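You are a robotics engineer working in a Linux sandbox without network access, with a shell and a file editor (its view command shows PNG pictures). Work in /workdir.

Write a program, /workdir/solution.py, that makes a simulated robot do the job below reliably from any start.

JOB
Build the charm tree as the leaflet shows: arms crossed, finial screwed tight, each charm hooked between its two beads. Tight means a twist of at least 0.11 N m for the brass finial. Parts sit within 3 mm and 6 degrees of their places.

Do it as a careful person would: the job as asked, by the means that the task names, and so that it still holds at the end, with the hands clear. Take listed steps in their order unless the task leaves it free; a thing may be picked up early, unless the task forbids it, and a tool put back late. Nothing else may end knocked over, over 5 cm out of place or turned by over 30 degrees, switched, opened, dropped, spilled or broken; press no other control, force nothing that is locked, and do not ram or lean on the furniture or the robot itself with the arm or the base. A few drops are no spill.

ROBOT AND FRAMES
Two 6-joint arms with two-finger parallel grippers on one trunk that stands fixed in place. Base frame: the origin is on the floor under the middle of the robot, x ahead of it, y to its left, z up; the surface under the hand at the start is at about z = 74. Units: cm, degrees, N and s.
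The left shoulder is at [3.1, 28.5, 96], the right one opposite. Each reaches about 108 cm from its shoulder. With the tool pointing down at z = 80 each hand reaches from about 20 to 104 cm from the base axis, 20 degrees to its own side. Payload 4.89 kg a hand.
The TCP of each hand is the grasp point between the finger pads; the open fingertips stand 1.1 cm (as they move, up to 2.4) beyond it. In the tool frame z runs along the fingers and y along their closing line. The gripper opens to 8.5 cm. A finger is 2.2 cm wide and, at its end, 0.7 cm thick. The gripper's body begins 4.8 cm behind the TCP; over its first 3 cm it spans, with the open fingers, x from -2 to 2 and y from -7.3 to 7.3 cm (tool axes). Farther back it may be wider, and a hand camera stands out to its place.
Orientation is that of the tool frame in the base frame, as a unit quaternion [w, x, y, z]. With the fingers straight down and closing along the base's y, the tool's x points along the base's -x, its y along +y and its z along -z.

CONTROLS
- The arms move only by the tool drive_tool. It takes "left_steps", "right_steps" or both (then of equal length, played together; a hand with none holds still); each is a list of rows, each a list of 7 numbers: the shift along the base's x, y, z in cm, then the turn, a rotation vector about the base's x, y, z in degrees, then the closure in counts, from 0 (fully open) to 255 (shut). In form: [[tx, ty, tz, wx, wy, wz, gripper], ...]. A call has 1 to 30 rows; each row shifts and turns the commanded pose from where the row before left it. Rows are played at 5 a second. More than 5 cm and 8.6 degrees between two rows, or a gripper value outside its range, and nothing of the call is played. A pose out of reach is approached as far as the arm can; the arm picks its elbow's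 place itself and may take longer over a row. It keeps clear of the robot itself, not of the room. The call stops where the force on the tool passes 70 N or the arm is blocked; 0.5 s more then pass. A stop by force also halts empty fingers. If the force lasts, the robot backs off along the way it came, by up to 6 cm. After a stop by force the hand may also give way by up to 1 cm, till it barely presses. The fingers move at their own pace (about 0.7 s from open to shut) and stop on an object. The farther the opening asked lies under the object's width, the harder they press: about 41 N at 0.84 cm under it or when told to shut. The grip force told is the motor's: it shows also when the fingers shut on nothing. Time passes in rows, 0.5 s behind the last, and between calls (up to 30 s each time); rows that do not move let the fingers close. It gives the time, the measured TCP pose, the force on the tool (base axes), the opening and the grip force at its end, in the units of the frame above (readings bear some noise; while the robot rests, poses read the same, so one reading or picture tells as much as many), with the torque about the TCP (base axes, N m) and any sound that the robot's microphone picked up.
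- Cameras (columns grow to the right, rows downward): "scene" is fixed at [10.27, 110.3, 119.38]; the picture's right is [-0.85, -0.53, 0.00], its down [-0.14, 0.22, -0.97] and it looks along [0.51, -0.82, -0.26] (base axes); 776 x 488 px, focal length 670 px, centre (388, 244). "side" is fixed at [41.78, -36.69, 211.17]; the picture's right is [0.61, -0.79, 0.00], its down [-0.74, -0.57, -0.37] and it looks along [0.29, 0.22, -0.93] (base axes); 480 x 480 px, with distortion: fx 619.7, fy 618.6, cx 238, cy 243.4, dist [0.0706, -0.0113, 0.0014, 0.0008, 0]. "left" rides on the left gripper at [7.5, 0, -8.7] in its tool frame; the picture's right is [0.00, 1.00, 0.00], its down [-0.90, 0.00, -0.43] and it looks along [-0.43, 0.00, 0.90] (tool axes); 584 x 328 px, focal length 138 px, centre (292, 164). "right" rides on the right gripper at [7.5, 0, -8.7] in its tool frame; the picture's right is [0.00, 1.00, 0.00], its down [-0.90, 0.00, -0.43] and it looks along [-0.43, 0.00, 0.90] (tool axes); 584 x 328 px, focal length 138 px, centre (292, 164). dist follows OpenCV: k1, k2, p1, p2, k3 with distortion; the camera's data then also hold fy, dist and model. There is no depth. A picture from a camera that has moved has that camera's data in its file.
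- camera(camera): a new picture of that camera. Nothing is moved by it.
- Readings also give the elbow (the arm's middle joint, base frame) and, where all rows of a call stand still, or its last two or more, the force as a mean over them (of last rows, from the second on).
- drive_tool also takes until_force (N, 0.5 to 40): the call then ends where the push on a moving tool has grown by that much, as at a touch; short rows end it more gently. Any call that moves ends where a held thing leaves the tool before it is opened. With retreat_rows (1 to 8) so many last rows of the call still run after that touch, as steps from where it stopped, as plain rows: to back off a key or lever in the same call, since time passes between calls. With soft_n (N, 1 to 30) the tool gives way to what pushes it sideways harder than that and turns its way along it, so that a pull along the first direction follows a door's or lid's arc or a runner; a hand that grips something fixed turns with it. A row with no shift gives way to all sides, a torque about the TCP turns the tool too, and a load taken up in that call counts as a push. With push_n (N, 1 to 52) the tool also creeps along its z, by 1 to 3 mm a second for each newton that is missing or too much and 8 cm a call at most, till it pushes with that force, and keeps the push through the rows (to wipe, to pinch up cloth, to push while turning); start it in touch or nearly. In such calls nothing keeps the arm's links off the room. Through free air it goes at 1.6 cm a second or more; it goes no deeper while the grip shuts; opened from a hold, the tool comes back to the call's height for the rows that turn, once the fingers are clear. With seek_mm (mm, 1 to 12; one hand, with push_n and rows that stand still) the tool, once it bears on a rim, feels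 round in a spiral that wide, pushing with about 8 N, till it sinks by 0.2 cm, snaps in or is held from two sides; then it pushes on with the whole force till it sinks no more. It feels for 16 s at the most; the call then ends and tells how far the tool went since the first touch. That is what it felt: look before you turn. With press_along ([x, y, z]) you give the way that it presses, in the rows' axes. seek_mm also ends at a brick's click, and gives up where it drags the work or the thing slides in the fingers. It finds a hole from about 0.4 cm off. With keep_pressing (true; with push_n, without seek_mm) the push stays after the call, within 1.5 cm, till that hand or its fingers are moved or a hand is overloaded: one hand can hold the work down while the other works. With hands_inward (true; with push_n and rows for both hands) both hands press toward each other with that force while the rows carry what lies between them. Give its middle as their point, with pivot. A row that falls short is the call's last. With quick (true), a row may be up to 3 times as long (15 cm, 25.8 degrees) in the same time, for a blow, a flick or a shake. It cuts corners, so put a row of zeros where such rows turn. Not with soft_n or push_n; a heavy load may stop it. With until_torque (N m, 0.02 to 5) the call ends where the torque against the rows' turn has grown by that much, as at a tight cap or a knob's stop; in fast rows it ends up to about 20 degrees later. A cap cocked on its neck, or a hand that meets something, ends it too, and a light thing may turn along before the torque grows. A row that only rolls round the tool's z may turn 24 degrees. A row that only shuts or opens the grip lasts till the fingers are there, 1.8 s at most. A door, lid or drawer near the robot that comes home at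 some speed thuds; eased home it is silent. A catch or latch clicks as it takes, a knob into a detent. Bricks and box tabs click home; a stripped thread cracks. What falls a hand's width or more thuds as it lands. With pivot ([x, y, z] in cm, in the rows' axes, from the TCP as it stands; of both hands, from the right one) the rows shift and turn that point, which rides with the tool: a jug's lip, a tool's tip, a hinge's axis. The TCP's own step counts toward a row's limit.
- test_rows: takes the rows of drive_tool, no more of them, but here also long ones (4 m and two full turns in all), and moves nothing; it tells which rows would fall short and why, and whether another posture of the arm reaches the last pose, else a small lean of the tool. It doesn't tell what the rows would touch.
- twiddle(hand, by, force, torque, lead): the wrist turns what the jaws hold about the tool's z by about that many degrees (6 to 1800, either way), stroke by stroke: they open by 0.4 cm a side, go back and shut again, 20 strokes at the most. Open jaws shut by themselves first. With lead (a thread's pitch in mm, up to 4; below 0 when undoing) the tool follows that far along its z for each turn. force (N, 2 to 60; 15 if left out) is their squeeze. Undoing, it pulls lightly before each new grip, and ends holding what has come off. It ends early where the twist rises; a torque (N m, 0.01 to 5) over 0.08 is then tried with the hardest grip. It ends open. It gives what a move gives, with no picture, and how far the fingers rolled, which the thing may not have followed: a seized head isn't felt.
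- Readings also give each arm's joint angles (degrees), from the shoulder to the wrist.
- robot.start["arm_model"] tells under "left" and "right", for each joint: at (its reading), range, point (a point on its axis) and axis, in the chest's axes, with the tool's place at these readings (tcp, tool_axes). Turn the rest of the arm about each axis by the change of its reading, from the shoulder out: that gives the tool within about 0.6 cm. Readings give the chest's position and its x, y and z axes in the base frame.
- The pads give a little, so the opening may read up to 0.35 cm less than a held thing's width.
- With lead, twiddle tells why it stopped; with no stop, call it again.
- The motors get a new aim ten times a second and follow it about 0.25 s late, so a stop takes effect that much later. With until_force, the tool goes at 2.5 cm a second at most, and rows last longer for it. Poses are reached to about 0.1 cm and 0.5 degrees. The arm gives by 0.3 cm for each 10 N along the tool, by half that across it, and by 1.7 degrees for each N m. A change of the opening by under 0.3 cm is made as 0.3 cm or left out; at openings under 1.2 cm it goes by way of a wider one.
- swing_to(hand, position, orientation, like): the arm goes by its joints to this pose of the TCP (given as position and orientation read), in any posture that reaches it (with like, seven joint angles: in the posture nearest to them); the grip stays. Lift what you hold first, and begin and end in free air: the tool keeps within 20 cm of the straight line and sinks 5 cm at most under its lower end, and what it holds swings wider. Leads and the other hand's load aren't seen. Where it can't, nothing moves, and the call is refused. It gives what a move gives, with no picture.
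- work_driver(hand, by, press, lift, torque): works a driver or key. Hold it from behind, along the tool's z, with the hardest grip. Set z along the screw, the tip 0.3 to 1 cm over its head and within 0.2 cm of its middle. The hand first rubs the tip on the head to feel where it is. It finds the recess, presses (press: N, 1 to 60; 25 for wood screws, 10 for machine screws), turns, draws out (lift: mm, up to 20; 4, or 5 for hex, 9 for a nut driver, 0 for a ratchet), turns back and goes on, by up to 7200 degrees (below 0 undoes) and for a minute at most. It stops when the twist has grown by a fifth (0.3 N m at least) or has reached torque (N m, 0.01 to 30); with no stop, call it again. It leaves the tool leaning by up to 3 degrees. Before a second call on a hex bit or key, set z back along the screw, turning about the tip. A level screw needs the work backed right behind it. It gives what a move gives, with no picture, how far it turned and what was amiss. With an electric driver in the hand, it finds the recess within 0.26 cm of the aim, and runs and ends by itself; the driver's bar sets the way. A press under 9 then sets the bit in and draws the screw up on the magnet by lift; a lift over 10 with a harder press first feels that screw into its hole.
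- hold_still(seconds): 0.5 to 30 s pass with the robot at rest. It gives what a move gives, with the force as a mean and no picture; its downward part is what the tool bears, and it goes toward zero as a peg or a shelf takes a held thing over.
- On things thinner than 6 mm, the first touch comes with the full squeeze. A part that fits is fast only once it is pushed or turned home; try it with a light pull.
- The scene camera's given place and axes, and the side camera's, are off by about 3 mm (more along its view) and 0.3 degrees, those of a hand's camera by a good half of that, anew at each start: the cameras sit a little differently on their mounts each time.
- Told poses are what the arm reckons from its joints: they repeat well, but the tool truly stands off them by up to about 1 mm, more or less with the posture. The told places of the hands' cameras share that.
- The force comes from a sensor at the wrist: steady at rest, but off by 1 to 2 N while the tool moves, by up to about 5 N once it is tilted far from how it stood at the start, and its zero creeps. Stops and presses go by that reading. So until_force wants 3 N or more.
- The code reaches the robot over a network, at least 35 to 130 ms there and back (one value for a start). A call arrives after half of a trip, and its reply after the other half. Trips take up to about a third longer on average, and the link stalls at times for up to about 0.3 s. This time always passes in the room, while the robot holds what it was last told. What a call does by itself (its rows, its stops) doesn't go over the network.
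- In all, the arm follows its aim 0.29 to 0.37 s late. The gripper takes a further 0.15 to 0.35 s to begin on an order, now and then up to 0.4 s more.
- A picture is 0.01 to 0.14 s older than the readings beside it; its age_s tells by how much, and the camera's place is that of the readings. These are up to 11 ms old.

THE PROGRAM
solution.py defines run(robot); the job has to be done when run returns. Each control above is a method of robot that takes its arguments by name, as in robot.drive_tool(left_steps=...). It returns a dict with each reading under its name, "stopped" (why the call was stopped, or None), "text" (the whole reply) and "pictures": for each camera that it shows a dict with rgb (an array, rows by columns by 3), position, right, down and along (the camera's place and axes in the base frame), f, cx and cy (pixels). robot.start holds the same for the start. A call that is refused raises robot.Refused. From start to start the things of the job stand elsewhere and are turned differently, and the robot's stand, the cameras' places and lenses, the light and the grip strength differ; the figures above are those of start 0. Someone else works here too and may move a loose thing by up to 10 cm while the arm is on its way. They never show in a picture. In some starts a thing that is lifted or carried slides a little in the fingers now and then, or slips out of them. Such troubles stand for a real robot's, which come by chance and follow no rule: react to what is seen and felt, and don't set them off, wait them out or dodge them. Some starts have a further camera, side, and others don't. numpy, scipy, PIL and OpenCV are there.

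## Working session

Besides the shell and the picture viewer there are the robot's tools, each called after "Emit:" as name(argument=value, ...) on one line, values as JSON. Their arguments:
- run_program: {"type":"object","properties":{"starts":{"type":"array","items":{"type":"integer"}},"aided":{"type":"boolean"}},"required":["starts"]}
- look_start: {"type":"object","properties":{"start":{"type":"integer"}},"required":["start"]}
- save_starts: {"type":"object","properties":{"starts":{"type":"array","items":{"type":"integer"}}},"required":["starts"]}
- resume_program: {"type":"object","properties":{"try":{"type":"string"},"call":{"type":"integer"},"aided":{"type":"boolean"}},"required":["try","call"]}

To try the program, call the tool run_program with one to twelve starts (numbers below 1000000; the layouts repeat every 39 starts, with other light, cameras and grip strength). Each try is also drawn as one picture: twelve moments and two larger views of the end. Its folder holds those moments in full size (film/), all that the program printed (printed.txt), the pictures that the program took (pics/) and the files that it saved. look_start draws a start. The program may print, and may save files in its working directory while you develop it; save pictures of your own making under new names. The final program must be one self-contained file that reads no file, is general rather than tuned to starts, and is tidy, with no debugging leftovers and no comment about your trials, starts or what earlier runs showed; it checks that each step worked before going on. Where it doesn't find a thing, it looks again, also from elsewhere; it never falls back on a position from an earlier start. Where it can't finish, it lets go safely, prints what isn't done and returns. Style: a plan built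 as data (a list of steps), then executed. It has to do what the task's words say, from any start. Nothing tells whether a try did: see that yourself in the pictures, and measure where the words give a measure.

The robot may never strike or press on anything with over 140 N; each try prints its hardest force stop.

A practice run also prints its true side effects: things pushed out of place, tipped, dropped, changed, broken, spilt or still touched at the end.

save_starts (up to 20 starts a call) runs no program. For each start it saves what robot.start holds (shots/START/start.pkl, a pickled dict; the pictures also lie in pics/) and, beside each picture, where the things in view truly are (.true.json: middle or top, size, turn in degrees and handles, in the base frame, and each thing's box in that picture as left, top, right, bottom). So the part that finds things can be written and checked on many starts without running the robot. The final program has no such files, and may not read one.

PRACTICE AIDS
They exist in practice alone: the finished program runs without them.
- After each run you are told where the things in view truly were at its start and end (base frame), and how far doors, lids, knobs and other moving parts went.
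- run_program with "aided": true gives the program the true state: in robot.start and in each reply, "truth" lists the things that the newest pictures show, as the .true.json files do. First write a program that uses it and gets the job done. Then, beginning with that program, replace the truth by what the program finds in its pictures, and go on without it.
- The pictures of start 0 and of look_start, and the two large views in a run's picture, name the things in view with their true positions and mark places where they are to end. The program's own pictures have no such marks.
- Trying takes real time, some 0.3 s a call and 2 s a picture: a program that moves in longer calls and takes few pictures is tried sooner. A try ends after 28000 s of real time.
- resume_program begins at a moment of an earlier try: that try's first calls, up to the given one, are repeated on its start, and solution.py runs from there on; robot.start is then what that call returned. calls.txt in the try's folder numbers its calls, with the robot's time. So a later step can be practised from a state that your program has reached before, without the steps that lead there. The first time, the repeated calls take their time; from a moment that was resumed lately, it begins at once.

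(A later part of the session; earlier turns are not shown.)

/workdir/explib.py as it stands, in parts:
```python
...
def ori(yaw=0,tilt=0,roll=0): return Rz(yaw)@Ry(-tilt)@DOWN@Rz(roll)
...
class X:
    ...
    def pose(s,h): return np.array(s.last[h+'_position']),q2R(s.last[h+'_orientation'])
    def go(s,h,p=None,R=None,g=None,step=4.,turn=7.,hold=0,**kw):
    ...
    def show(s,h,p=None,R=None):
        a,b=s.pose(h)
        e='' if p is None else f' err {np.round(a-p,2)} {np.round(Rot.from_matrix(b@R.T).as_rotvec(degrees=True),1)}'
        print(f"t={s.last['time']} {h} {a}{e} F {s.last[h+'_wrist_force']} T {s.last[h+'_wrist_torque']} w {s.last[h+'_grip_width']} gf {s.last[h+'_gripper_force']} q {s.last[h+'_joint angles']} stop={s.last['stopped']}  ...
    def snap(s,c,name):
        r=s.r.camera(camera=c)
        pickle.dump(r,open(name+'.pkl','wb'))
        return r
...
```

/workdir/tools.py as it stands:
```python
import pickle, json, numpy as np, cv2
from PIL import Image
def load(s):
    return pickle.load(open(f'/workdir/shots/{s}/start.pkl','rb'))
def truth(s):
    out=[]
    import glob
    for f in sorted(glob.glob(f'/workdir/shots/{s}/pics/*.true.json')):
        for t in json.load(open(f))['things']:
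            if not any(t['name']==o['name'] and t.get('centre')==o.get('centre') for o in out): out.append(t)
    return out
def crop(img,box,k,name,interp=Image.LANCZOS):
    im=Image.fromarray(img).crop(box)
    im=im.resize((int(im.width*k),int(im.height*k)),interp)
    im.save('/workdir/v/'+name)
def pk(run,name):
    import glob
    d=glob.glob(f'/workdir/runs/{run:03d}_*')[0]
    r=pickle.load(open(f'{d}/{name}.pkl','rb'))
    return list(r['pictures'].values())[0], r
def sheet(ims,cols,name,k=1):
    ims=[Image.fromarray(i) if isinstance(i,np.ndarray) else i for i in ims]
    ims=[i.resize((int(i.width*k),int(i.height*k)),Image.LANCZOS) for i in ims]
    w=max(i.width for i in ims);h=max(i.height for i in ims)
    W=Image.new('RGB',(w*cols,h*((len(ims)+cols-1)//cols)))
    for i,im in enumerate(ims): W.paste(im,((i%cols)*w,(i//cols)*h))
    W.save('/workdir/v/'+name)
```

Emit:
run_program(starts=[16], aided=true)

```text
start 16: the program ran to its end; ended at 62 s after 47 calls; force stops 0; side effects: tree mast is still touched; picture: runs/004_start16/film.png
truly, at the start (base frame, cm): round black foot middle [69.8, -1.1, 75.8], turned 99.0 degrees; red mast middle [85.5, 18.6, 85.8], turned -82.0 degrees; beaded arm middle [65.2, 26.1, 74.7], turned -97.0 degrees; beaded arm middle [74.7, 28.1, 74.7], turned -84.0 degrees; red spacer middle [93.2, 38.7, 76.0], turned -175.0 degrees; yellow pouch charm middle [79.6, -19.0, 79.9], turned -87.0 degrees; yellow pouch charm middle [73.1, -27.4, 79.9], turned -87.0 degrees; red ball charm middle [65.6, -19.9, 79.9], turned -87.0 degrees; red ball charm middle [86.6, -18.6, 79.9], turned -87.0 degrees; green pouch charm middle [80.0, -27.0, 79.9], turned -87.0 degrees; green pouch charm middle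 [72.6, -19.5, 79.9], turned -87.0 degrees; blue ball charm middle [66.1, -27.9, 79.9], turned -87.0 degrees; blue ball charm middle [87.0, -26.6, 79.9], turned -87.0 degrees; brass finial middle [81.3, 31.0, 75.7], turned -35.0 degrees; charm block middle [76.3, -23.2, 75.5], turned -87.0 degrees; mast block middle [85.5, 18.6, 75.3], turned -82.0 degrees
truly, at the end (base frame, cm): round black foot middle [71.9, 4.9, 75.8], turned 135.0 degrees; red mast middle [72.0, 5.2, 96.7], turned -135.0 degrees; beaded arm middle [65.2, 26.1, 74.7], turned -97.0 degrees; beaded arm middle [74.7, 28.1, 74.7], turned -84.0 degrees; red spacer middle [93.2, 38.7, 76.0], turned -175.0 degrees; yellow pouch charm middle [79.6, -19.0, 79.9], turned -87.0 degrees; yellow pouch charm middle [73.1, -27.4, 79.9], turned -87.0 degrees; red ball charm middle [65.6, -19.9, 79.9], turned -87.0 degrees; red ball charm middle [86.6, -18.6, 79.9], turned -87.0 degrees; green pouch charm middle [80.0, -27.0, 79.9], turned -87.0 degrees; green pouch charm middle [72.6, -19.5, 79.9], turned -87.0 degrees; blue ball charm middle [66.1, -27.9, 79.9], turned -87.0 degrees; blue ball charm middle [87.0, -26.6, 79.9], turned -87.0 degrees; brass finial middle [81.3, 31.0, 75.7], turned -35.0 degrees; mast block middle [85.5, 18.6, 75.3], turned -82.0 degrees; charm block middle [76.3, -23.2, 75.5], turned -87.0 degrees
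[0.11, -0.33, 0.08] w 6.48 gf 0.1 q [16.0, 16.8, 0.0, 115.6, 175.1, 106.7, 17.4] stop=None pics=[]
   TRUE {'name': 'round black foot', 'centre': [71.9, 4.9, 75.8], 'size': [14.4, 14.4, 3.6], 'yaw': 135.0, 'tilt': 0, 'foot_top_z': [74.0, 77.6]}
   TRUE {'name': 'red mast', 'centre': [85.5, 18.6, 85.8], 'size': [2.0, 2.0, 22.3], 'yaw': -82.0, 'tilt': 0, 'foot_top_z': [74.7, 97.0]}
t=44.8 left [79.9  17.83 90.59] err [ 0.    0.02 -0.07] [-0.1 -0.2  0. ] F [-1.7, -0.6, -1.2] T [0.07, -0.32, 0.05] w 5.21 gf 0.0 q [12.7, 39.1, 0.0, 96.9, 179.3, 104.4, 14.9] stop=None pics=[]
t=46.0 left [85.49 18.61 84.98] err [-0.01  0.01 -0.02] [ 0.  -0.2  0.1] F [-2.3, -1.2, -0.5] T [0.13, -0.3, 0.08] w 5.21 gf 0.0 q [11.0, 49.3, 0.0, 87.6, 180.3, 103.3, 13.6] stop=None pics=[]
t=48.5 left [85.48 18.62 84.96] err [-0.02  0.02 -0.04] [-0.  -0.2 -0.1] F [-1.9, -1.1, -0.5] T [0.1, -0.3, 0.07] w 1.99 gf 24.8 q [11.0, 49.3, 0.0, 87.7, 180.6, 103.2, 13.6] stop=None pics=[]
t=50.9 left [85.48 18.59 85.96] err [-0.02 -0.01 -0.04] [-0.  -0.2 -0.1] F [-2.3, -1.3, -1.8] T [0.14, -0.38, 0.1] w 1.99 gf 25.1 q [11.0, 48.3, 0.0, 87.7, 179.6, 103.2, 13.6] stop=None pics=[]
t=53.6 left [85.5  18.6  92.96] err [ 0.    0.   -0.04] [-0.  -0.2 -0.1] F [-1.9, -0.7, -1.7] T [0.09, -0.33, 0.04] w 1.99 gf 24.6 q [11.0, 41.9, 0.0, 86.8, 172.3, 103.2, 13.6] stop=None pics=[]
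   TRUE {'name': 'red mast', 'centre': [85.5, 18.6, 93.9], 'size': [2.0, 2.0, 22.3], 'yaw': -82.0, 'tilt': 0, 'foot_top_z': [82.7, 105.0]}
   TRUE {'name': 'mast block', 'centre': [85.5, 18.6, 75.3], 'size': [7.0, 7.0, 2.6], 'yaw': -82.0, 'tilt': 0, 'foot_top_z': [74.0, 76.6]}
t=56.7 left [71.96  4.99 96.03] err [-0.04 -0.01  0.03] [-0.1 -0.1 -0.1] F [-0.5, -0.7, -1.5] T [0.0, -0.17, 0.06] w 1.99 gf 24.7 q [11.7, 29.6, 0.0, 102.4, 172.0, 67.1, -24.9] stop=None pics=[]
   TRUE {'name': 'round black foot', 'centre': [71.9, 4.9, 75.8], 'size': [14.4, 14.4, 3.6], 'yaw': 135.0, 'tilt': 0, 'foot_top_z': [74.0, 77.6]}
   TRUE {'name': 'red mast', 'centre': [72.0, 5.0, 96.9], 'size': [2.0, 2.0, 22.3], 'yaw': -135.0, 'tilt': 0, 'foot_top_z': [85.8, 108.1]}
t=60.2 right [69.74  0.62 94.24] err [-0.12  0.02  0.09] [-0.3  0.2 -0.2] F [-0.9, 0.3, -1.4] T [0.18, -0.09, -0.12] w 8.52 gf 0.0 q [9.4, 37.9, 0.0, 100.9, 179.1, 41.3, -41.5] stop=None pics=[]
t=61.6 right [71.78  4.48 86.51] err [-0.1  -0.17  0.35] [ 0.7 -0.3  0.1] F [-2.6, -4.7, 4.2] T [0.46, -0.21, -0.07] w 8.52 gf 0.0 q [16.3, 43.3, 0.0, 89.5, 159.8, 58.1, -46.0] stop=None pics=[]
```

```bash
cd /workdir; head -22 runs/004_start16/printed.txt | cut -c1-150; python3 -c "
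from tools import *
sheet([pk(4,n)[0]['rgb'] for n in 'g120 g220 g255 foot0 foot1 mast0 mast1 mast3 mast4'.split()],3,'a.png')
"
```

```text
t=1.7 right [ 54.98 -38.03 111.99] err [-0.02 -0.03 -0.01] [ 0.  -0.1  0. ] F [0.0, 0.1, 0.0] T [-0.03, 0.0, -0.01] w 8.52 gf 0.0 q [-11.2, -2.7, 0.0,
t=3.1 left [61.95  9.99 99.96] err [-0.05 -0.01 -0.04] [0.1 0.  0. ] F [0.0, 0.2, -0.5] T [-0.04, 0.0, 0.01] w 8.52 gf 0.0 q [17.8, 21.5, 0.0, 85.4, 1
t=5.0 left [ 61.96  10.01 100.01] err [-0.04  0.01  0.01] [0. 0. 0.] F [-0.1, 0.1, 0.0] T [-0.01, -0.01, 0.01] w 8.52 gf 0.2 q [17.8, 21.4, 0.0, 85.4,
t=7.6 left [ 61.96  10.01 100.01] err [-0.04  0.01  0.01] [0. 0. 0.] F [-0.1, 0.3, 0.2] T [-0.04, -0.01, 0.01] w 6.53 gf 0.1 q [17.8, 21.4, 0.0, 85.4,
t=10.0 left [ 61.96  10.01 100.01] err [-0.04  0.01  0.01] [0. 0. 0.] F [0.0, 0.5, 0.0] T [-0.07, 0.0, 0.01] w 4.51 gf 0.0 q [17.8, 21.4, 0.0, 85.4, 1
t=12.4 left [ 61.96  10.01 100.01] err [-0.04  0.01  0.01] [0. 0. 0.] F [0.2, 0.1, -0.2] T [-0.02, 0.04, 0.0] w 2.52 gf 0.2 q [17.8, 21.4, 0.0, 85.4, 
t=14.8 left [ 61.96  10.01 100.01] err [-0.04  0.01  0.01] [0. 0. 0.] F [-0.1, 0.1, -0.3] T [-0.02, -0.01, 0.01] w 1.12 gf 0.1 q [17.8, 21.4, 0.0, 85.
t=17.2 left [ 61.96  10.01 100.01] err [-0.04  0.01  0.01] [0. 0. 0.] F [0.0, 0.1, 0.2] T [0.0, 0.0, 0.0] w 0.0 gf 18.8 q [17.8, 21.4, 0.0, 85.4, 106.
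t=19.6 left [ 61.96  10.01 100.01] err [-0.04  0.01  0.01] [0. 0. 0.] F [0.0, 0.0, 0.4] T [-0.01, 0.0, 0.0] w 8.52 gf 0.1 q [17.8, 21.4, 0.0, 85.4, 10
t=21.2 left [69.72 -1.16 85.99] err [-0.08 -0.06 -0.01] [ 0.3  0.4 -0.1] F [0.1, 0.1, 0.6] T [-0.02, 0.0, 0.0] w 6.53 gf 0.2 q [24.1, 45.1, 0.0, 68.5,
t=22.5 left [69.79 -1.12 78.42] err [-0.01 -0.02  0.02] [ 0.  -0.1 -0.1] F [0.2, -0.1, -0.1] T [0.01, 0.04, 0.0] w 6.53 gf 0.0 q [24.1, 49.9, 0.0, 72.
t=25.0 left [69.78 -1.08 78.37] err [-0.02  0.02 -0.03] [ 0.1 -0.1 -0.1] F [-0.1, -0.4, -0.2] T [-0.23, -0.18, -0.17] w 4.0 gf 24.3 q [24.1, 49.9, 0.0
[-0.5, 0.7, 0.0]
t=28.4 left [69.77 -1.15 79.37] err [-0.03 -0.05 -0.03] [ 0.1  0.  -0.1] F [-0.3, -0.2, -12.8] T [0.03, -0.05, -0.01] w 4.0 gf 25.1 q [24.1, 49.2, 0.0
[-0.4, 0.0, -12.7]
   TRUE {'name': 'round black foot', 'centre': [69.8, -1.1, 76.8], 'size': [14.4, 14.4, 3.6], 'yaw': 99.0, 'tilt': 0, 'foot_top_z': [75.0, 78.6]}
t=32.6 left [71.84  4.94 79.39] err [ 0.04  0.04 -0.01] [-0.   0.1  0.1] F [-0.2, -0.4, -12.6] T [0.06, -0.03, 0.0] w 4.0 gf 24.7 q [19.2, 47.5, 0.0, 
t=34.3 left [71.84  4.89 78.38] err [ 0.04 -0.01  0.38] [-0.1  0.2  0.1] F [-0.5, 0.0, -11.2] T [-0.01, -0.02, 0.01] w 4.0 gf 24.7 q [19.2, 48.3, 0.0,
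t=36.6 left [71.84  4.89 78.38] err [0. 0. 0.] [ 0.  -0.1  0. ] F [-0.1, -0.1, -0.3] T [0.01, 0.0, -0.01] w 6.48 gf 0.1 q [19.2, 48.3, 0.0, 75.2, 123.
t=39.3 left [71.73  4.9  99.83] err [-0.07  0.   -0.17] [ 0.  -0.1  0. ] F [-0.2, -0.5, 0.3] T [0.06, -0.03, 0.0] w 6.48 gf 0.1 q [19.2, 37.0, 0.0, 61
t=42.8 left [66.   18.08 99.94] err [ 0.    0.08 -0.06] [-0.  -0.2 -0.1] F [-2.1, -1.0, -0.9] T [0.11, -0.33, 0.08] w 6.48 gf 0.1 q [16.0, 16.8, 0.0, 
   TRUE {'name': 'round black foot', 'centre': [71.9, 4.9, 75.8], 'size': [14.4, 14.4, 3.6], 'yaw': 135.0, 'tilt': 0, 'foot_top_z': [74.0, 77.6]}
```

View /workdir/v/a.png

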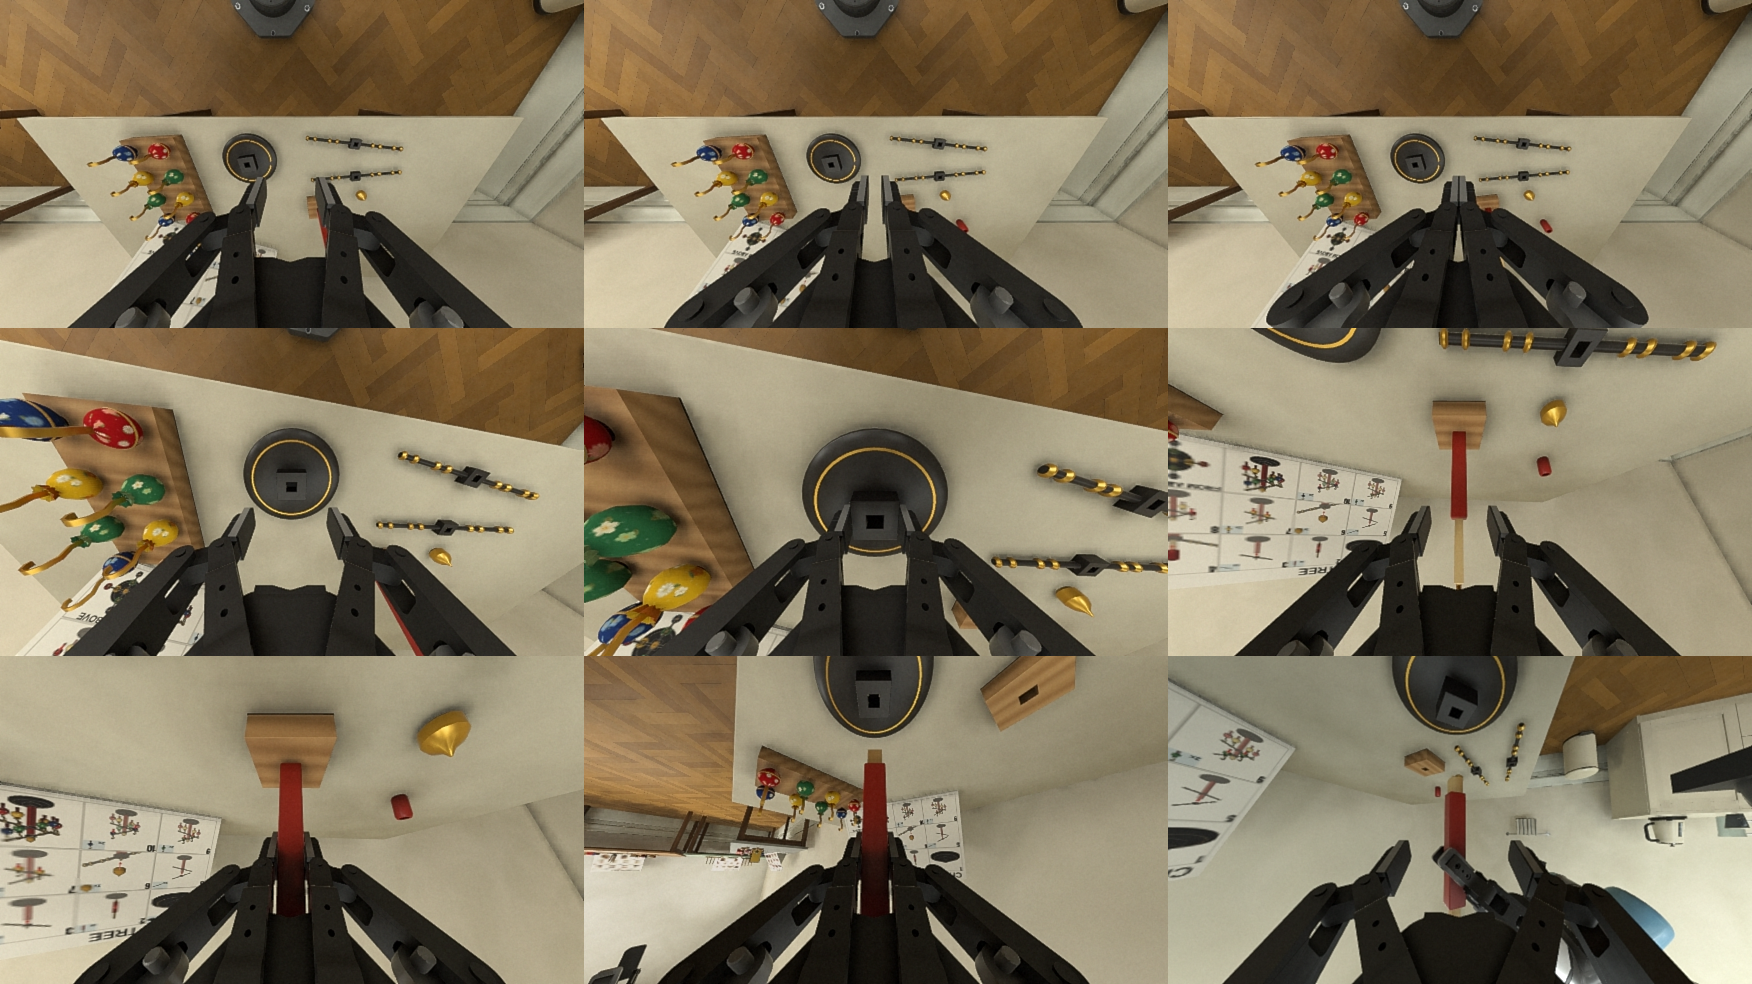

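```bash
cd /workdir; sed -i "s/ q {s.last\[h+'_joint angles'\]} stop={s.last\['stopped'\]} pics={list(s.last.get('pictures',{}))}\")/ stop={s.last['stopped']}\", extra(s.last))/" explib.py; cat >> explib.py <<'E'
def extra(r):
    return [l for l in r['text'].split('\n') if not l.startswith(('left','right','time','chest'))] or ''
def T(x,name,k=0):
    return [t for t in x.tr if t['name']==name][k]
def rep(x,*names,cam='side'):
    x.tr=x.r.camera(camera=cam)['truth']
    for t in x.tr:
        if t['name'] in names: print('   TRUE',*[v for k,v in t.items() if k not in('box',)])
E
cat > body.py <<'E'
def run(robot):
    x=X(robot); x.tr=robot.start['truth']; tr0=x.tr
    L='left'
    x.go('right',[55,-38,112])
    x.go(L,[62,10,100])
    f=T(x,'round black foot'); c=np.array(f['centre'])
    R=ori(f['yaw']-90)
    x.go(L,[c[0],c[1],86],R,g=60)
    x.go(L,[c[0],c[1],78.4],R)
    x.go(L,g=255,hold=5)
    x.go(L,[c[0],c[1],79.0],R,hold=1)
    F=np.array([70,1.,0])
    x.go(L,F+[0,0,79.0],ori(45),step=1,hold=2)
    x.go(L,F+[0,0,78.4],step=.3)
    x.go(L,g=60,hold=4)
    x.go(L,F+[0,0,100])
    x.go(L,[66,18,100],ori(8,45))
    m=T(x,'red mast'); c=np.array(m['centre']); R=ori(m['yaw']+90,45)
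    p=np.array([c[0],c[1],85.])
    x.go(L,p-R[:,2]*8,R,g=100)
    x.go(L,p,R); x.go(L,g=255,hold=5)
    x.go(L,p+[0,0,8],step=1)
    x.go(L,F+[0,0,92],ori(45-90,45),hold=1)
    x.go(L,F+[0,0,88.5],hold=2); x.snap(L,'m0')
    rep(x,'red mast','round black foot')
    x.go(L,F+[0,0,84],step=.3,until_force=4)
    x.go(L,F+[0,0,84],step=.15,until_force=10)
    x.go(L,F+[0,0,84],step=.15,until_force=15); x.snap(L,'m1')
    rep(x,'red mast','round black foot')
    x.go(L,g=100,hold=3)
    x.go(L,x.pose(L)[0]-x.pose(L)[1][:,2]*10); x.snap(L,'m2')
    x.go(L,[58,18,105],ori(0))
    def onto(z0,z1,R,name,*names):
        x.go(L,[x.cmd[L][0][0],x.cmd[L][0][1],106])
        x.go(L,F+[0,0,106],R); x.go(L,F+[0,0,z0],hold=2); x.snap(L,name+'0')
        x.go(L,F+[0,0,z1],step=.3,until_force=4)
        x.go(L,F+[0,0,z1],step=.15,until_force=8); x.snap(L,name+'1')
        rep(x,*names,cam='scene')
        x.go(L,g=100,hold=3)
        x.go(L,F+[0,0,106]); x.snap(L,name+'2')
        rep(x,*names,cam='scene')
    x.tr=tr0; a=T(x,'beaded arm',0); c=np.array(a['centre']); R=ori(a['yaw'])
    x.go(L,[c[0],c[1],90],R,g=110); x.go(L,[c[0],c[1],76.5]); x.go(L,g=255,hold=5); x.snap(L,'a')
    onto(101.5,88,ori(-45),'a','beaded arm','red mast')
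    x.tr=tr0; a=T(x,'red spacer',0); c=np.array(a['centre']); R=ori(0)
    x.go(L,[c[0]-8,c[1],100],R,g=110); x.go(L,[c[0],c[1],85]); x.go(L,[c[0],c[1],78.3]); x.go(L,g=255,hold=5); x.snap(L,'s')
    x.go(L,[c[0]-3,c[1],88]);x.go(L,[c[0]-12,c[1],100])
    onto(103,90,ori(-45),'s','red spacer')
    x.tr=tr0; a=T(x,'beaded arm',1); c=np.array(a['centre']); R=ori(a['yaw'])
    x.go(L,[c[0],c[1],106],R,g=110); x.go(L,[c[0],c[1],76.5]); x.go(L,g=255,hold=5)
    onto(101.5,92,ori(-135),'b','beaded arm','red mast')
    x.tr=tr0; a=T(x,'brass finial',0); c=np.array(a['centre']); R=ori(0)
    x.go(L,[c[0],c[1],106],R,g=110); x.go(L,[c[0],c[1],76.6]); x.go(L,g=255,hold=5); x.snap(L,'n')
    x.go(L,[x.cmd[L][0][0],x.cmd[L][0][1],106])
    x.go(L,F+[0,0,106],R); x.go(L,F+[0,0,102],hold=2); x.snap(L,'n0')
    x.go(L,F+[0,0,96],step=.2,until_force=4); x.snap(L,'n1')
    rep(x,'brass finial','red mast',cam='scene')
    for i in range(3):
        x.last=robot.twiddle(hand=L,by=720,force=15,torque=0.15,lead=1.25); x.show(L)
        rep(x,'brass finial','round black foot',cam='scene')
    x.cmd[L]=x.pose(L)
    x.go(L,g=100,hold=3); x.go(L,F+[0,0,108]); x.snap(L,'n2')
    x.go(L,[55,35,112],ori(0))
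    x.snap('scene','end')
E
cat explib.py body.py > solution.py
```

```text
(no output)
```

Emit:
run_program(starts=[16], aided=true)

```text
start 16: the program ran to its end; ended at 308 s after 101 calls; force stops 0; side effects: none; picture: runs/005_start16/film.png
truly, at the start (base frame, cm): round black foot middle [69.8, -1.1, 75.8], turned 99.0 degrees; red mast middle [85.5, 18.6, 85.8], turned -82.0 degrees; beaded arm middle [65.2, 26.1, 74.7], turned -97.0 degrees; beaded arm middle [74.7, 28.1, 74.7], turned -84.0 degrees; red spacer middle [93.2, 38.7, 76.0], turned -175.0 degrees; yellow pouch charm middle [79.6, -19.0, 79.9], turned -87.0 degrees; yellow pouch charm middle [73.1, -27.4, 79.9], turned -87.0 degrees; red ball charm middle [65.6, -19.9, 79.9], turned -87.0 degrees; red ball charm middle [86.6, -18.6, 79.9], turned -87.0 degrees; green pouch charm middle [80.0, -27.0, 79.9], turned -87.0 degrees; green pouch charm middle [72.6, -19.5, 79.9], turned -87.0 degrees; blue ball charm middle [66.1, -27.9, 79.9], turned -87.0 degrees; blue ball charm middle [87.0, -26.6, 79.9], turned -87.0 degrees; brass finial middle [81.3, 31.0, 75.7], turned -35.0 degrees; charm block middle [76.3, -23.2, 75.5], turned -87.0 degrees; mast block middle [85.5, 18.6, 75.3], turned -82.0 degrees
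truly, at the end (base frame, cm): round black foot middle [70.0, 1.1, 75.8], turned 135.0 degrees; red mast middle [70.0, 1.1, 86.8], turned -138.0 degrees; beaded arm middle [70.0, 1.1, 90.8], turned -48.0 degrees; beaded arm middle [70.0, 1.0, 96.2], turned -138.0 degrees; red spacer middle [70.0, 1.0, 93.5], turned 135.0 degrees; yellow pouch charm middle [79.6, -19.0, 79.9], turned -87.0 degrees; yellow pouch charm middle [73.1, -27.4, 79.9], turned -87.0 degrees; red ball charm middle [65.6, -19.9, 79.9], turned -87.0 degrees; red ball charm middle [86.6, -18.6, 79.9], turned -87.0 degrees; green pouch charm middle [80.0, -27.0, 79.9], turned -87.0 degrees; green pouch charm middle [72.6, -19.5, 79.9], turned -87.0 degrees; blue ball charm middle [66.1, -27.9, 79.9], turned -87.0 degrees; blue ball charm middle [87.0, -26.6, 79.9], turned -87.0 degrees; brass finial middle [70.0, 1.1, 98.6], turned -25.0 degrees; charm block middle [76.3, -23.2, 75.5], turned -87.0 degrees
0.01] w 4.84 gf 0.1 stop=None 
t=133.7 left [81.15 30.99 76.54] err [-0.15 -0.01 -0.06] [0.  0.1 0. ] F [0.1, -0.3, -0.1] T [0.03, 0.03, -0.01] w 2.95 gf 25.0 stop=None 
t=136.1 left [ 81.14  30.98 106.  ] err [-0.16 -0.02  0.  ] [0.  0.1 0. ] F [0.3, -1.0, -1.0] T [0.14, 0.05, -0.01] w 2.95 gf 24.4 stop=None 
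t=138.6 left [ 69.81   0.93 105.99] err [-0.19 -0.07 -0.01] [0.  0.1 0. ] F [0.5, -0.7, -1.1] T [0.1, 0.08, -0.01] w 2.95 gf 24.8 stop=None 
t=139.8 left [ 69.81   0.99 101.99] err [-0.19 -0.01 -0.01] [0.  0.1 0. ] F [0.3, -0.8, -0.7] T [0.1, 0.05, 0.0] w 2.95 gf 24.6 stop=None 
t=143.1 left [ 69.8    1.01 100.03] err [-0.2   0.01  4.03] [0.  0.1 0. ] F [0.2, -0.5, 0.5] T [0.09, 0.03, 0.0] w 2.95 gf 25.0 stop=stopped in row 13 (left hand): the force on the tool changed by as much as was asked; the commanded pose now lies on the row's line, as far along as the tool got ["stopped in row 13 (left hand): the force on the tool changed by as much as was asked; the commanded pose now lies on the row's line, as far along as the tool got"]
   TRUE red mast [69.9, 1.0, 86.9] [2.0, 2.0, 22.3] -135.0 0 [75.7, 98.0]
   TRUE brass finial [69.9, 1.0, 99.2] [3.0, 3.0, 3.4] -30.0 0 [97.5, 100.9]
t=195.0 left [69.94  0.89 99.95] F [0.2, -0.5, -0.3] T [0.06, 0.04, -0.01] w 4.44 gf 0.1 stop=None ['fingers rolled: 720.0', 'strokes: 6']
   TRUE round black foot [70.0, 1.1, 75.8] [14.4, 14.4, 3.6] 135.0 0 [74.0, 77.6]
   TRUE brass finial [70.0, 1.1, 99.0] [3.0, 3.0, 3.4] -29.0 0 [97.3, 100.7]
t=248.0 left [70.11  0.99 99.68] F [0.5, -0.9, 0.0] T [0.12, 0.07, 0.0] w 4.39 gf 0.0 stop=None ['fingers rolled: 720.0', 'strokes: 6']
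   TRUE round black foot [70.0, 1.1, 75.8] [14.4, 14.4, 3.6] 135.0 0 [74.0, 77.6]
   TRUE brass finial [70.0, 1.1, 98.8] [3.0, 3.0, 3.4] -26.0 0 [97.1, 100.5]
t=301.6 left [70.03  1.04 99.56] F [0.1, -0.6, 0.1] T [0.09, 0.02, -0.01] w 4.44 gf 0.1 stop=None ['fingers rolled: 720.0', 'strokes: 6']
   TRUE round black foot [70.0, 1.1, 75.8] [14.4, 14.4, 3.6] 135.0 0 [74.0, 77.6]
   TRUE brass finial [70.0, 1.1, 98.6] [3.0, 3.0, 3.4] -25.0 0 [96.9, 100.3]
t=303.6 left [70.03  1.04 99.56] err [0. 0. 0.] [0. 0. 0.] F [0.3, -0.9, -0.3] T [0.13, 0.04, -0.01] w 5.24 gf 0.0 stop=None 
t=304.9 left [ 69.97   1.06 107.92] err [-0.03  0.06 -0.08] [0. 0. 0.] F [0.5, -0.4, -0.4] T [0.07, 0.08, -0.01] w 5.21 gf 0.0 stop=None 
t=307.7 left [ 54.96  35.06 112.01] err [-0.04  0.06  0.01] [-0.3 -0.3 -0.1] F [0.6, -0.7, -0.2] T [0.09, 0.09, 0.0] w 5.24 gf 0.0 stop=None
```

```bash
cd /workdir; sed -n 16,200p runs/005_start16/printed.txt | sed 's/stop=stopped in row.*/STOP/; s/stop=None//; s/T \[[^]]*\]//' | cut -c1-130 | head -66; python3 -c "
from tools import *
sheet([pk(5,n)[0]['rgb'][90:290,172:412] for n in 'm0 m1 a a0 a1 a2 s s0 s1 s2 b0 n n0 n1 n2'.split()],5,'a.png',1.5)
"
```

```text
t=29.3 left [69.95  1.01 92.05] err [-0.05  0.01  0.05] [ 0.1 -0.1 -0.1] F [-1.5, -0.8, -1.6]  w 1.99 gf 24.7  
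t=30.6 left [69.95  0.98 88.57] err [-0.05 -0.02  0.07] [ 0.1 -0.1  0. ] F [-1.0, -1.0, -1.5]  w 1.99 gf 25.1  
   TRUE round black foot [70.0, 1.1, 75.8] [14.4, 14.4, 3.6] 135.0 0 [74.0, 77.6]
   TRUE red mast [70.0, 1.0, 89.4] [2.0, 2.0, 22.3] -135.0 0 [78.3, 100.6]
t=33.5 left [69.97  1.01 85.98] err [-0.03  0.01  1.98] [ 0.2 -0.1 -0.1] F [-1.1, -1.2, -0.6]  w 1.99 gf 24.9 STOP
t=35.4 left [69.99  1.01 85.97] err [-0.01  0.01  1.97] [-0.1  0.1  0.1] F [-1.2, -0.9, -0.5]  w 1.99 gf 24.6 STOP
t=37.4 left [70.    1.   85.97] err [0.   0.   1.97] [ 0.1 -0.2 -0. ] F [-1.3, -0.9, 0.5]  w 1.99 gf 24.5 STOP
   TRUE round black foot [70.0, 1.1, 75.8] [14.4, 14.4, 3.6] 135.0 0 [74.0, 77.6]
   TRUE red mast [70.0, 1.0, 86.9] [2.0, 2.0, 22.3] -135.0 1 [75.7, 98.0]
t=39.7 left [69.99  1.   85.97] err [-0.01  0.    0.  ] [0. 0. 0.] F [-1.5, -1.1, -0.9]  w 5.21 gf 0.1  
t=41.0 left [64.98  5.97 92.96] err [ 0.01 -0.02 -0.07] [-0.1 -0.1  0.1] F [-1.0, -1.0, -1.6]  w 5.21 gf 0.0  
t=43.6 left [ 57.98  17.91 104.96] err [-0.02 -0.09 -0.04] [-0.1  0.1  0.3] F [0.1, -1.0, -0.5]  w 5.21 gf 0.0  
t=47.1 left [65.16 26.02 90.02] err [-0.04 -0.08  0.02] [ 0.3 -0.  -0.1] F [-0.1, -0.3, 0.4]  w 4.88 gf 0.1  
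t=48.6 left [65.12 26.01 76.45] err [-0.08 -0.09 -0.05] [ 0.3 -0.   0. ] F [0.1, -0.5, 0.1]  w 4.88 gf 0.1  
t=51.2 left [65.09 26.02 76.47] err [-0.11 -0.08 -0.03] [0.2 0.2 0. ] F [-0.1, -0.3, 0.2]  w 2.59 gf 24.9  
t=53.6 left [ 65.08  26.07 106.03] err [-0.12 -0.03  0.03] [0.2 0.2 0. ] F [-0.1, 0.0, -0.6]  w 2.59 gf 24.4  
t=55.9 left [ 69.9    0.92 106.01] err [-0.1  -0.08  0.01] [-0.1  0.   0.2] F [0.4, 0.2, -0.3]  w 2.59 gf 25.1  
t=57.4 left [ 69.93   0.96 101.46] err [-0.07 -0.04 -0.04] [-0.1  0.   0.1] F [0.0, -0.1, -0.1]  w 2.59 gf 25.1  
t=64.1 left [69.99  0.92 93.12] err [-0.01 -0.08  5.12] [-0.1  0.   0.1] F [0.1, -0.4, 0.5]  w 2.59 gf 24.2 STOP
t=65.6 left [70.    0.88 93.12] err [ 0.   -0.12  5.12] [0. 0. 0.] F [0.3, -0.5, 1.6]  w 2.59 gf 24.8 STOP
   TRUE red mast [69.9, 1.0, 86.9] [2.0, 2.0, 22.3] -135.0 0 [75.7, 98.0]
   TRUE beaded arm [69.9, 1.0, 91.4] [25.2, 2.6, 1.4] -45.0 0 [90.6, 92.1]
   TRUE beaded arm [74.7, 28.1, 74.7] [25.2, 2.6, 1.4] -84.0 0 [74.0, 75.4]
t=67.8 left [69.96  0.96 93.12] err [-0.04  0.08  0.  ] [0. 0. 0.] F [0.1, -0.7, 0.0]  w 5.24 gf 0.1  
t=69.2 left [ 69.92   1.06 106.  ] err [-0.08  0.06  0.  ] [0. 0. 0.] F [0.3, -0.1, -0.4]  w 5.24 gf 0.1  
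   TRUE red mast [70.0, 1.1, 86.8] [2.0, 2.0, 22.3] -135.0 0 [75.7, 98.0]
   TRUE beaded arm [70.0, 1.0, 90.8] [25.2, 2.6, 1.4] -45.0 0 [90.1, 91.5]
   TRUE beaded arm [74.7, 28.1, 74.7] [25.2, 2.6, 1.4] -84.0 0 [74.0, 75.4]
t=72.4 left [85.1  38.83 99.88] err [-0.1   0.13 -0.12] [-0.5  0.3  0.1] F [0.5, -0.9, -0.1]  w 4.84 gf 0.0  
t=74.1 left [93.09 38.76 84.98] err [-0.11  0.06 -0.02] [-0.1  0.   0. ] F [0.0, -0.6, 0.7]  w 4.84 gf 0.0  
t=75.1 left [93.07 38.77 78.28] err [-0.13  0.07 -0.02] [-0.1  0.   0. ] F [-0.1, -0.4, 0.5]  w 4.84 gf 0.1  
t=77.6 left [93.07 38.78 78.21] err [-0.13  0.08 -0.09] [-0.1  0.   0. ] F [0.4, -0.5, 0.8]  w 2.4 gf 24.5  
t=79.2 left [90.09 38.8  87.97] err [-0.11  0.1  -0.03] [-0.1  0.   0. ] F [-0.3, -0.5, 0.2]  w 2.4 gf 25.0  
t=81.5 left [81.2  38.73 99.87] err [ 0.    0.03 -0.13] [-0.1  0.   0. ] F [-0.2, -0.7, 0.3]  w 2.4 gf 24.2  
t=82.7 left [ 81.18  38.73 105.85] err [-0.02  0.03 -0.15] [-0.1  0.1  0. ] F [0.0, -0.4, -0.5]  w 2.4 gf 24.6  
t=85.5 left [ 70.01   1.02 105.86] err [ 0.01  0.02 -0.14] [-0.1  0.3  0.1] F [0.1, -0.1, 0.2]  w 2.4 gf 24.3  
t=87.0 left [ 70.     1.06 102.88] err [ 0.    0.06 -0.12] [-0.1  0.3  0.1] F [0.3, -0.5, 0.4]  w 2.4 gf 25.1  
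t=89.5 left [ 70.02   1.03 100.89] err [ 0.02  0.03 10.89] [-0.1  0.4  0.1] F [-0.1, -0.4, 1.0]  w 2.4 gf 24.6 STOP
t=99.4 left [70.    1.05 95.74] err [0.   0.05 5.74] [-0.  -0.1  0. ] F [0.2, -0.2, 1.0]  w 2.4 gf 24.7 STOP
   TRUE red spacer [70.1, 1.0, 93.5] [2.5, 2.4, 4.0] 138.0 0 [91.5, 95.5]
t=101.5 left [69.99  1.05 95.74] err [-0.01  0.    0.  ] [ 0.   0.1 -0. ] F [-0.2, -0.3, 0.2]  w 5.21 gf 0.1  
t=102.8 left [ 69.93   1.05 106.02] err [-0.07  0.05  0.02] [ 0.1 -0.  -0. ] F [0.4, -0.3, 0.0]  w 5.21 gf 0.1  
   TRUE red spacer [70.1, 1.0, 93.5] [2.5, 2.4, 4.0] 138.0 0 [91.5, 95.5]
t=105.2 left [ 74.61  28.1  105.96] err [-0.09  0.   -0.04] [-0.2 -0.1 -0.2] F [0.1, -0.7, -0.2]  w 4.8 gf 0.1  
t=107.5 left [74.58 28.07 76.49] err [-0.12 -0.03 -0.01] [-0.1 -0.1 -0.1] F [0.4, -0.7, 0.6]  w 4.8 gf 0.0  
t=109.9 left [74.59 28.08 76.47] err [-0.11 -0.02 -0.03] [-0.2 -0.1 -0.1] F [0.5, -0.8, 0.4]  w 2.59 gf 24.8  
t=112.2 left [ 74.55  28.11 105.97] err [-0.15  0.01 -0.03] [-0.1 -0.1  0. ] F [0.5, -0.7, -0.2]  w 2.59 gf 24.5  
t=114.5 left [ 69.87   0.94 105.94] err [-0.13 -0.06 -0.06] [-0.2 -0.2  0. ] F [0.3, -0.3, -0.3]  w 2.59 gf 25.0  
t=116.0 left [ 69.86   0.96 101.48] err [-0.14 -0.04 -0.02] [-0.4 -0.2  0. ] F [0.3, -0.3, 0.1]  w 2.59 gf 24.8  
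t=119.4 left [69.88  1.   98.13] err [-0.12  0.    6.13] [-0.3 -0.1  0. ] F [0.4, -0.3, 1.1]  w 2.59 gf 24.5 STOP
t=121.0 left [69.93  1.01 98.13] err [-0.07  0.01  6.13] [0. 0. 0.] F [0.2, -0.5, 1.3]  w 2.59 gf 24.7 STOP
   TRUE red mast [70.0, 1.0, 86.9] [2.0, 2.0, 22.3] -135.0 0 [75.7, 98.0]
   TRUE beaded arm [69.9, 1.0, 90.8] [25.2, 2.6, 1.4] -45.0 0 [90.1, 91.5]
   TRUE beaded arm [69.9, 1.0, 96.2] [25.2, 2.6, 1.4] -135.0 0 [95.5, 96.9]
t=123.1 left [69.93  1.01 98.13] err [0. 0. 0.] [0. 0. 0.] F [0.1, -0.7, 0.3]  w 5.24 gf 0.2  
t=124.2 left [ 69.92   0.96 106.01] err [-0.08 -0.04  0.01] [-0.1 -0.1  0.2] F [0.0, -0.2, -0.3]  w 5.24 gf 0.0  
   TRUE red mast [70.0, 1.0, 86.8] [2.0, 2.0, 22.3] -135.0 0 [75.7, 98.0]
   TRUE beaded arm [70.0, 1.1, 90.8] [25.2, 2.6, 1.4] -45.0 0 [90.1, 91.5]
   TRUE beaded arm [69.9, 1.0, 96.2] [25.2, 2.6, 1.4] -135.0 0 [95.5, 96.9]
t=129.1 left [ 81.21  30.96 106.  ] err [-0.09 -0.04  0.  ] [0.  0.1 0. ] F [0.0, -0.9, -0.5]  w 4.8 gf 0.0  
t=131.4 left [81.16 30.96 76.6 ] err [-0.14 -0.04  0.  ] [0.  0.1 0. ] F [-0.3, -0.3, 0.4]  w 4.84 gf 0.1  
t=133.7 left [81.15 30.99 76.54] err [-0.15 -0.01 -0.06] [0.  0.1 0. ] F [0.1, -0.3, -0.1]  w 2.95 gf 25.0  
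t=136.1 left [ 81.14  30.98 106.  ] err [-0.16 -0.02  0.  ] [0.  0.1 0. ] F [0.3, -1.0, -1.0]  w 2.95 gf 24.4  
t=138.6 left [ 69.81   0.93 105.99] err [-0.19 -0.07 -0.01] [0.  0.1 0. ] F [0.5, -0.7, -1.1]  w 2.95 gf 24.8  
t=139.8 left [ 69.81   0.99 101.99] err [-0.19 -0.01 -0.01] [0.  0.1 0. ] F [0.3, -0.8, -0.7]  w 2.95 gf 24.6  
t=143.1 left [ 69.8    1.01 100.03] err [-0.2   0.01  4.03] [0.  0.1 0. ] F [0.2, -0.5, 0.5]  w 2.95 gf 25.0 STOP
```

View /workdir/v/a.png

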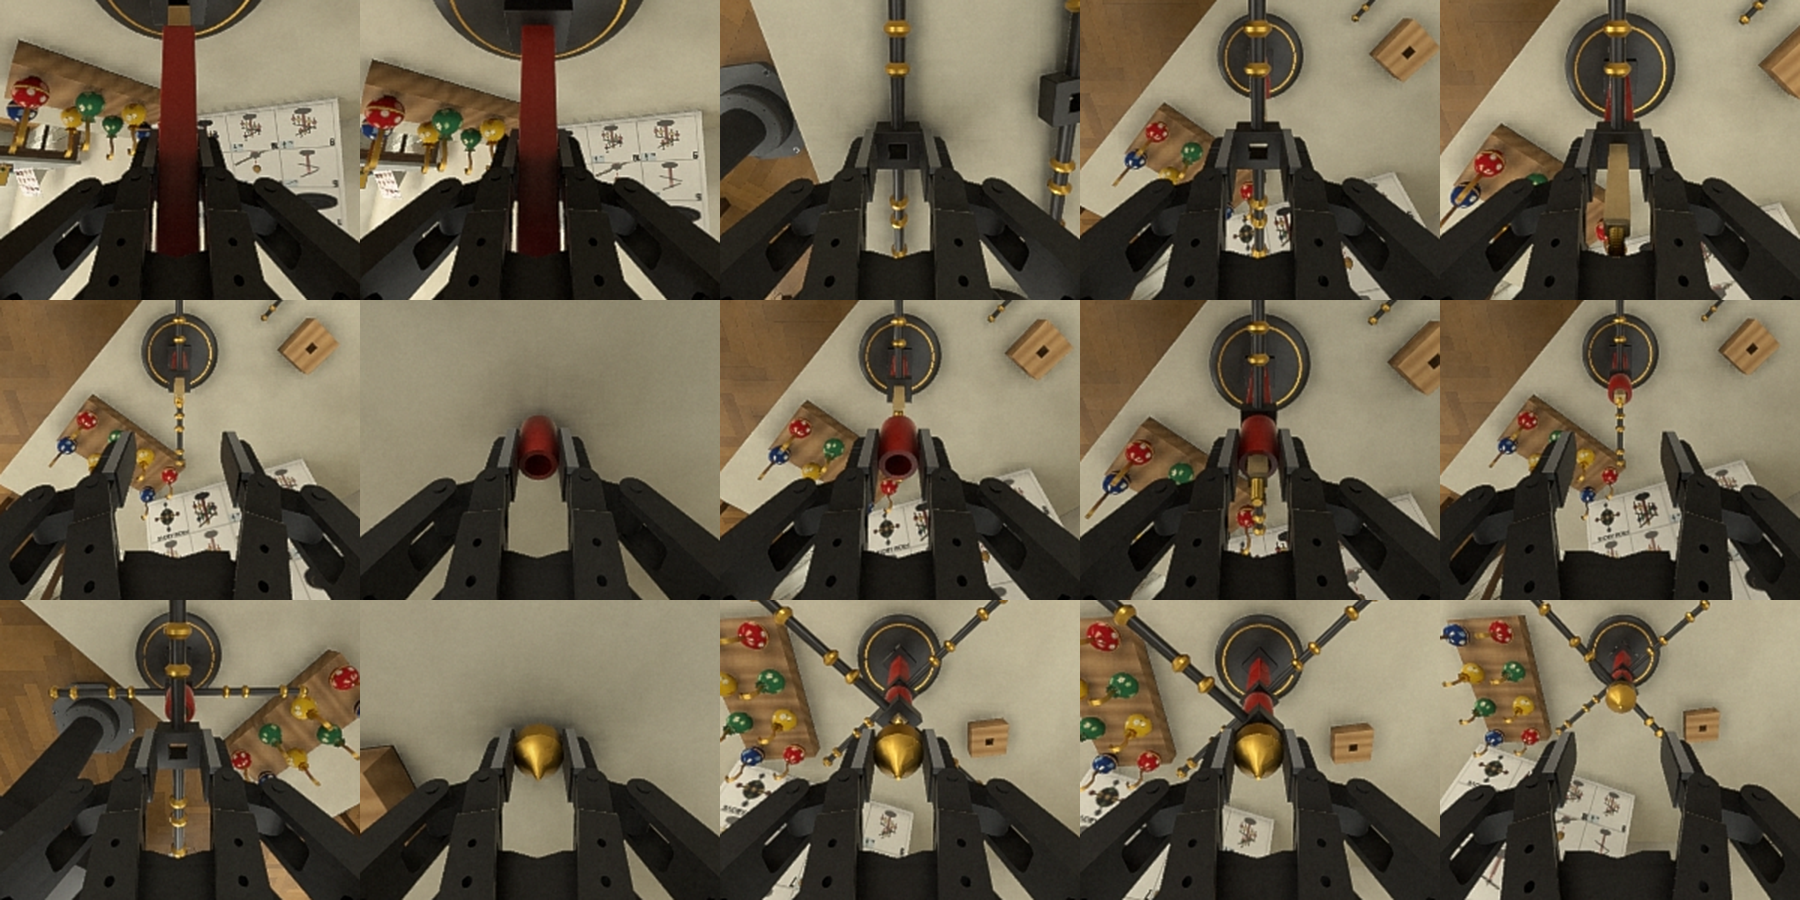

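```bash
cd /workdir; cat >> tools.py <<'E'
def proj(pic,P):
    d=np.asarray(P,float)-pic['position']
    z=d@pic['along']; x=d@pic['right']/z; y=d@pic['down']/z
    if 'dist' in pic:
        k1,k2,p1,p2,k3=pic['dist']; r=x*x+y*y; k=1+k1*r+k2*r*r+k3*r**3
        x,y=x*k+2*p1*x*y+p2*(r+2*x*x), y*k+p1*(r+2*y*y)+2*p2*x*y
    return np.stack([pic['cx']+pic['f']*x-.5,pic['cy']+pic.get('fy',pic['f'])*y-.5],-1)
def plane(pic,o,u,v,ur,vr,k=60,grid=1.0):
    a=np.arange(ur[0],ur[1],1/k); b=np.arange(vr[1],vr[0],-1/k)
    P=np.array(o,float)+a[None,:,None]*np.array(u,float)+b[:,None,None]*np.array(v,float)
    m=proj(pic,P).astype(np.float32)
    im=cv2.remap(pic['rgb'],m[...,0],m[...,1],cv2.INTER_CUBIC)
    im=np.clip(im*1.3,0,255).astype(np.uint8)
    for t in np.arange(np.ceil(ur[0]/grid)*grid,ur[1],grid):
        c=int((t-ur[0])*k); im[::4,c]=(0,255,255); cv2.putText(im,f'{t:g}',(c+2,12),0,.4,(0,255,255))
    for t in np.arange(np.ceil(vr[0]/grid)*grid+grid,vr[1],grid):
        r=min(int((vr[1]-t)*k),len(im)-1); im[r,::4]=(0,255,255); cv2.putText(im,f'{t:g}',(2,r-2),0,.4,(0,255,255))
    return im
def uv(a): return np.array([np.cos(np.radians(a)),np.sin(np.radians(a)),0])
E
grep -n twiddle runs/005_start16/calls.txt; python3 -c "
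from tools import *
Z=[0,0,1]
a=plane(pk(3,'c2')[0],[65.2,-23.8,0],uv(-83),Z,(-3,3),(76,86.5),80)
b=plane(pk(3,'c1')[0],[65.2,-23.8,0],uv(-83),Z,(-3,3),(76,86.5),80)
c=plane(load(9)['pictures']['scene'],[*[t for t in truth(9) if t['name'].startswith('yellow')][1]['centre'][:2],0],uv(-7),Z,(-3,3),(76,86.5),80)
d=plane(pk(3,'c2')[0],[71.2,-15.0,0],uv(-83),Z,(-3,3),(76,86.5),80)
sheet([a,b,c,d],4,'a.png')
e=plane(pk(3,'a0')[0],[69.3,27.1,74.7],uv(85),uv(175),(-13.5,13.5),(-2,2),70)
f=plane(pk(3,'a0')[0],[69.3,27.1,75.4],uv(85),uv(175),(-13.5,13.5),(-2,2),70)
g=plane(pk(4,'mast3')[0],np.array([71.96,4.99,85.8])-uv(-45)*1.0,Z,uv(45),(-2,25),(-2,2),70)
h=plane(pk(4,'mast0')[0],np.array([85.5,18.6,74.7])-uv(8)*0.5,Z,uv(98),(-2,25),(-2,2),70)
sheet([e,f,g,h],1,'b.png')
"
```

```text
91:91 195.0 s twiddle
93:93 248.0 s twiddle
95:95 301.6 s twiddle
```

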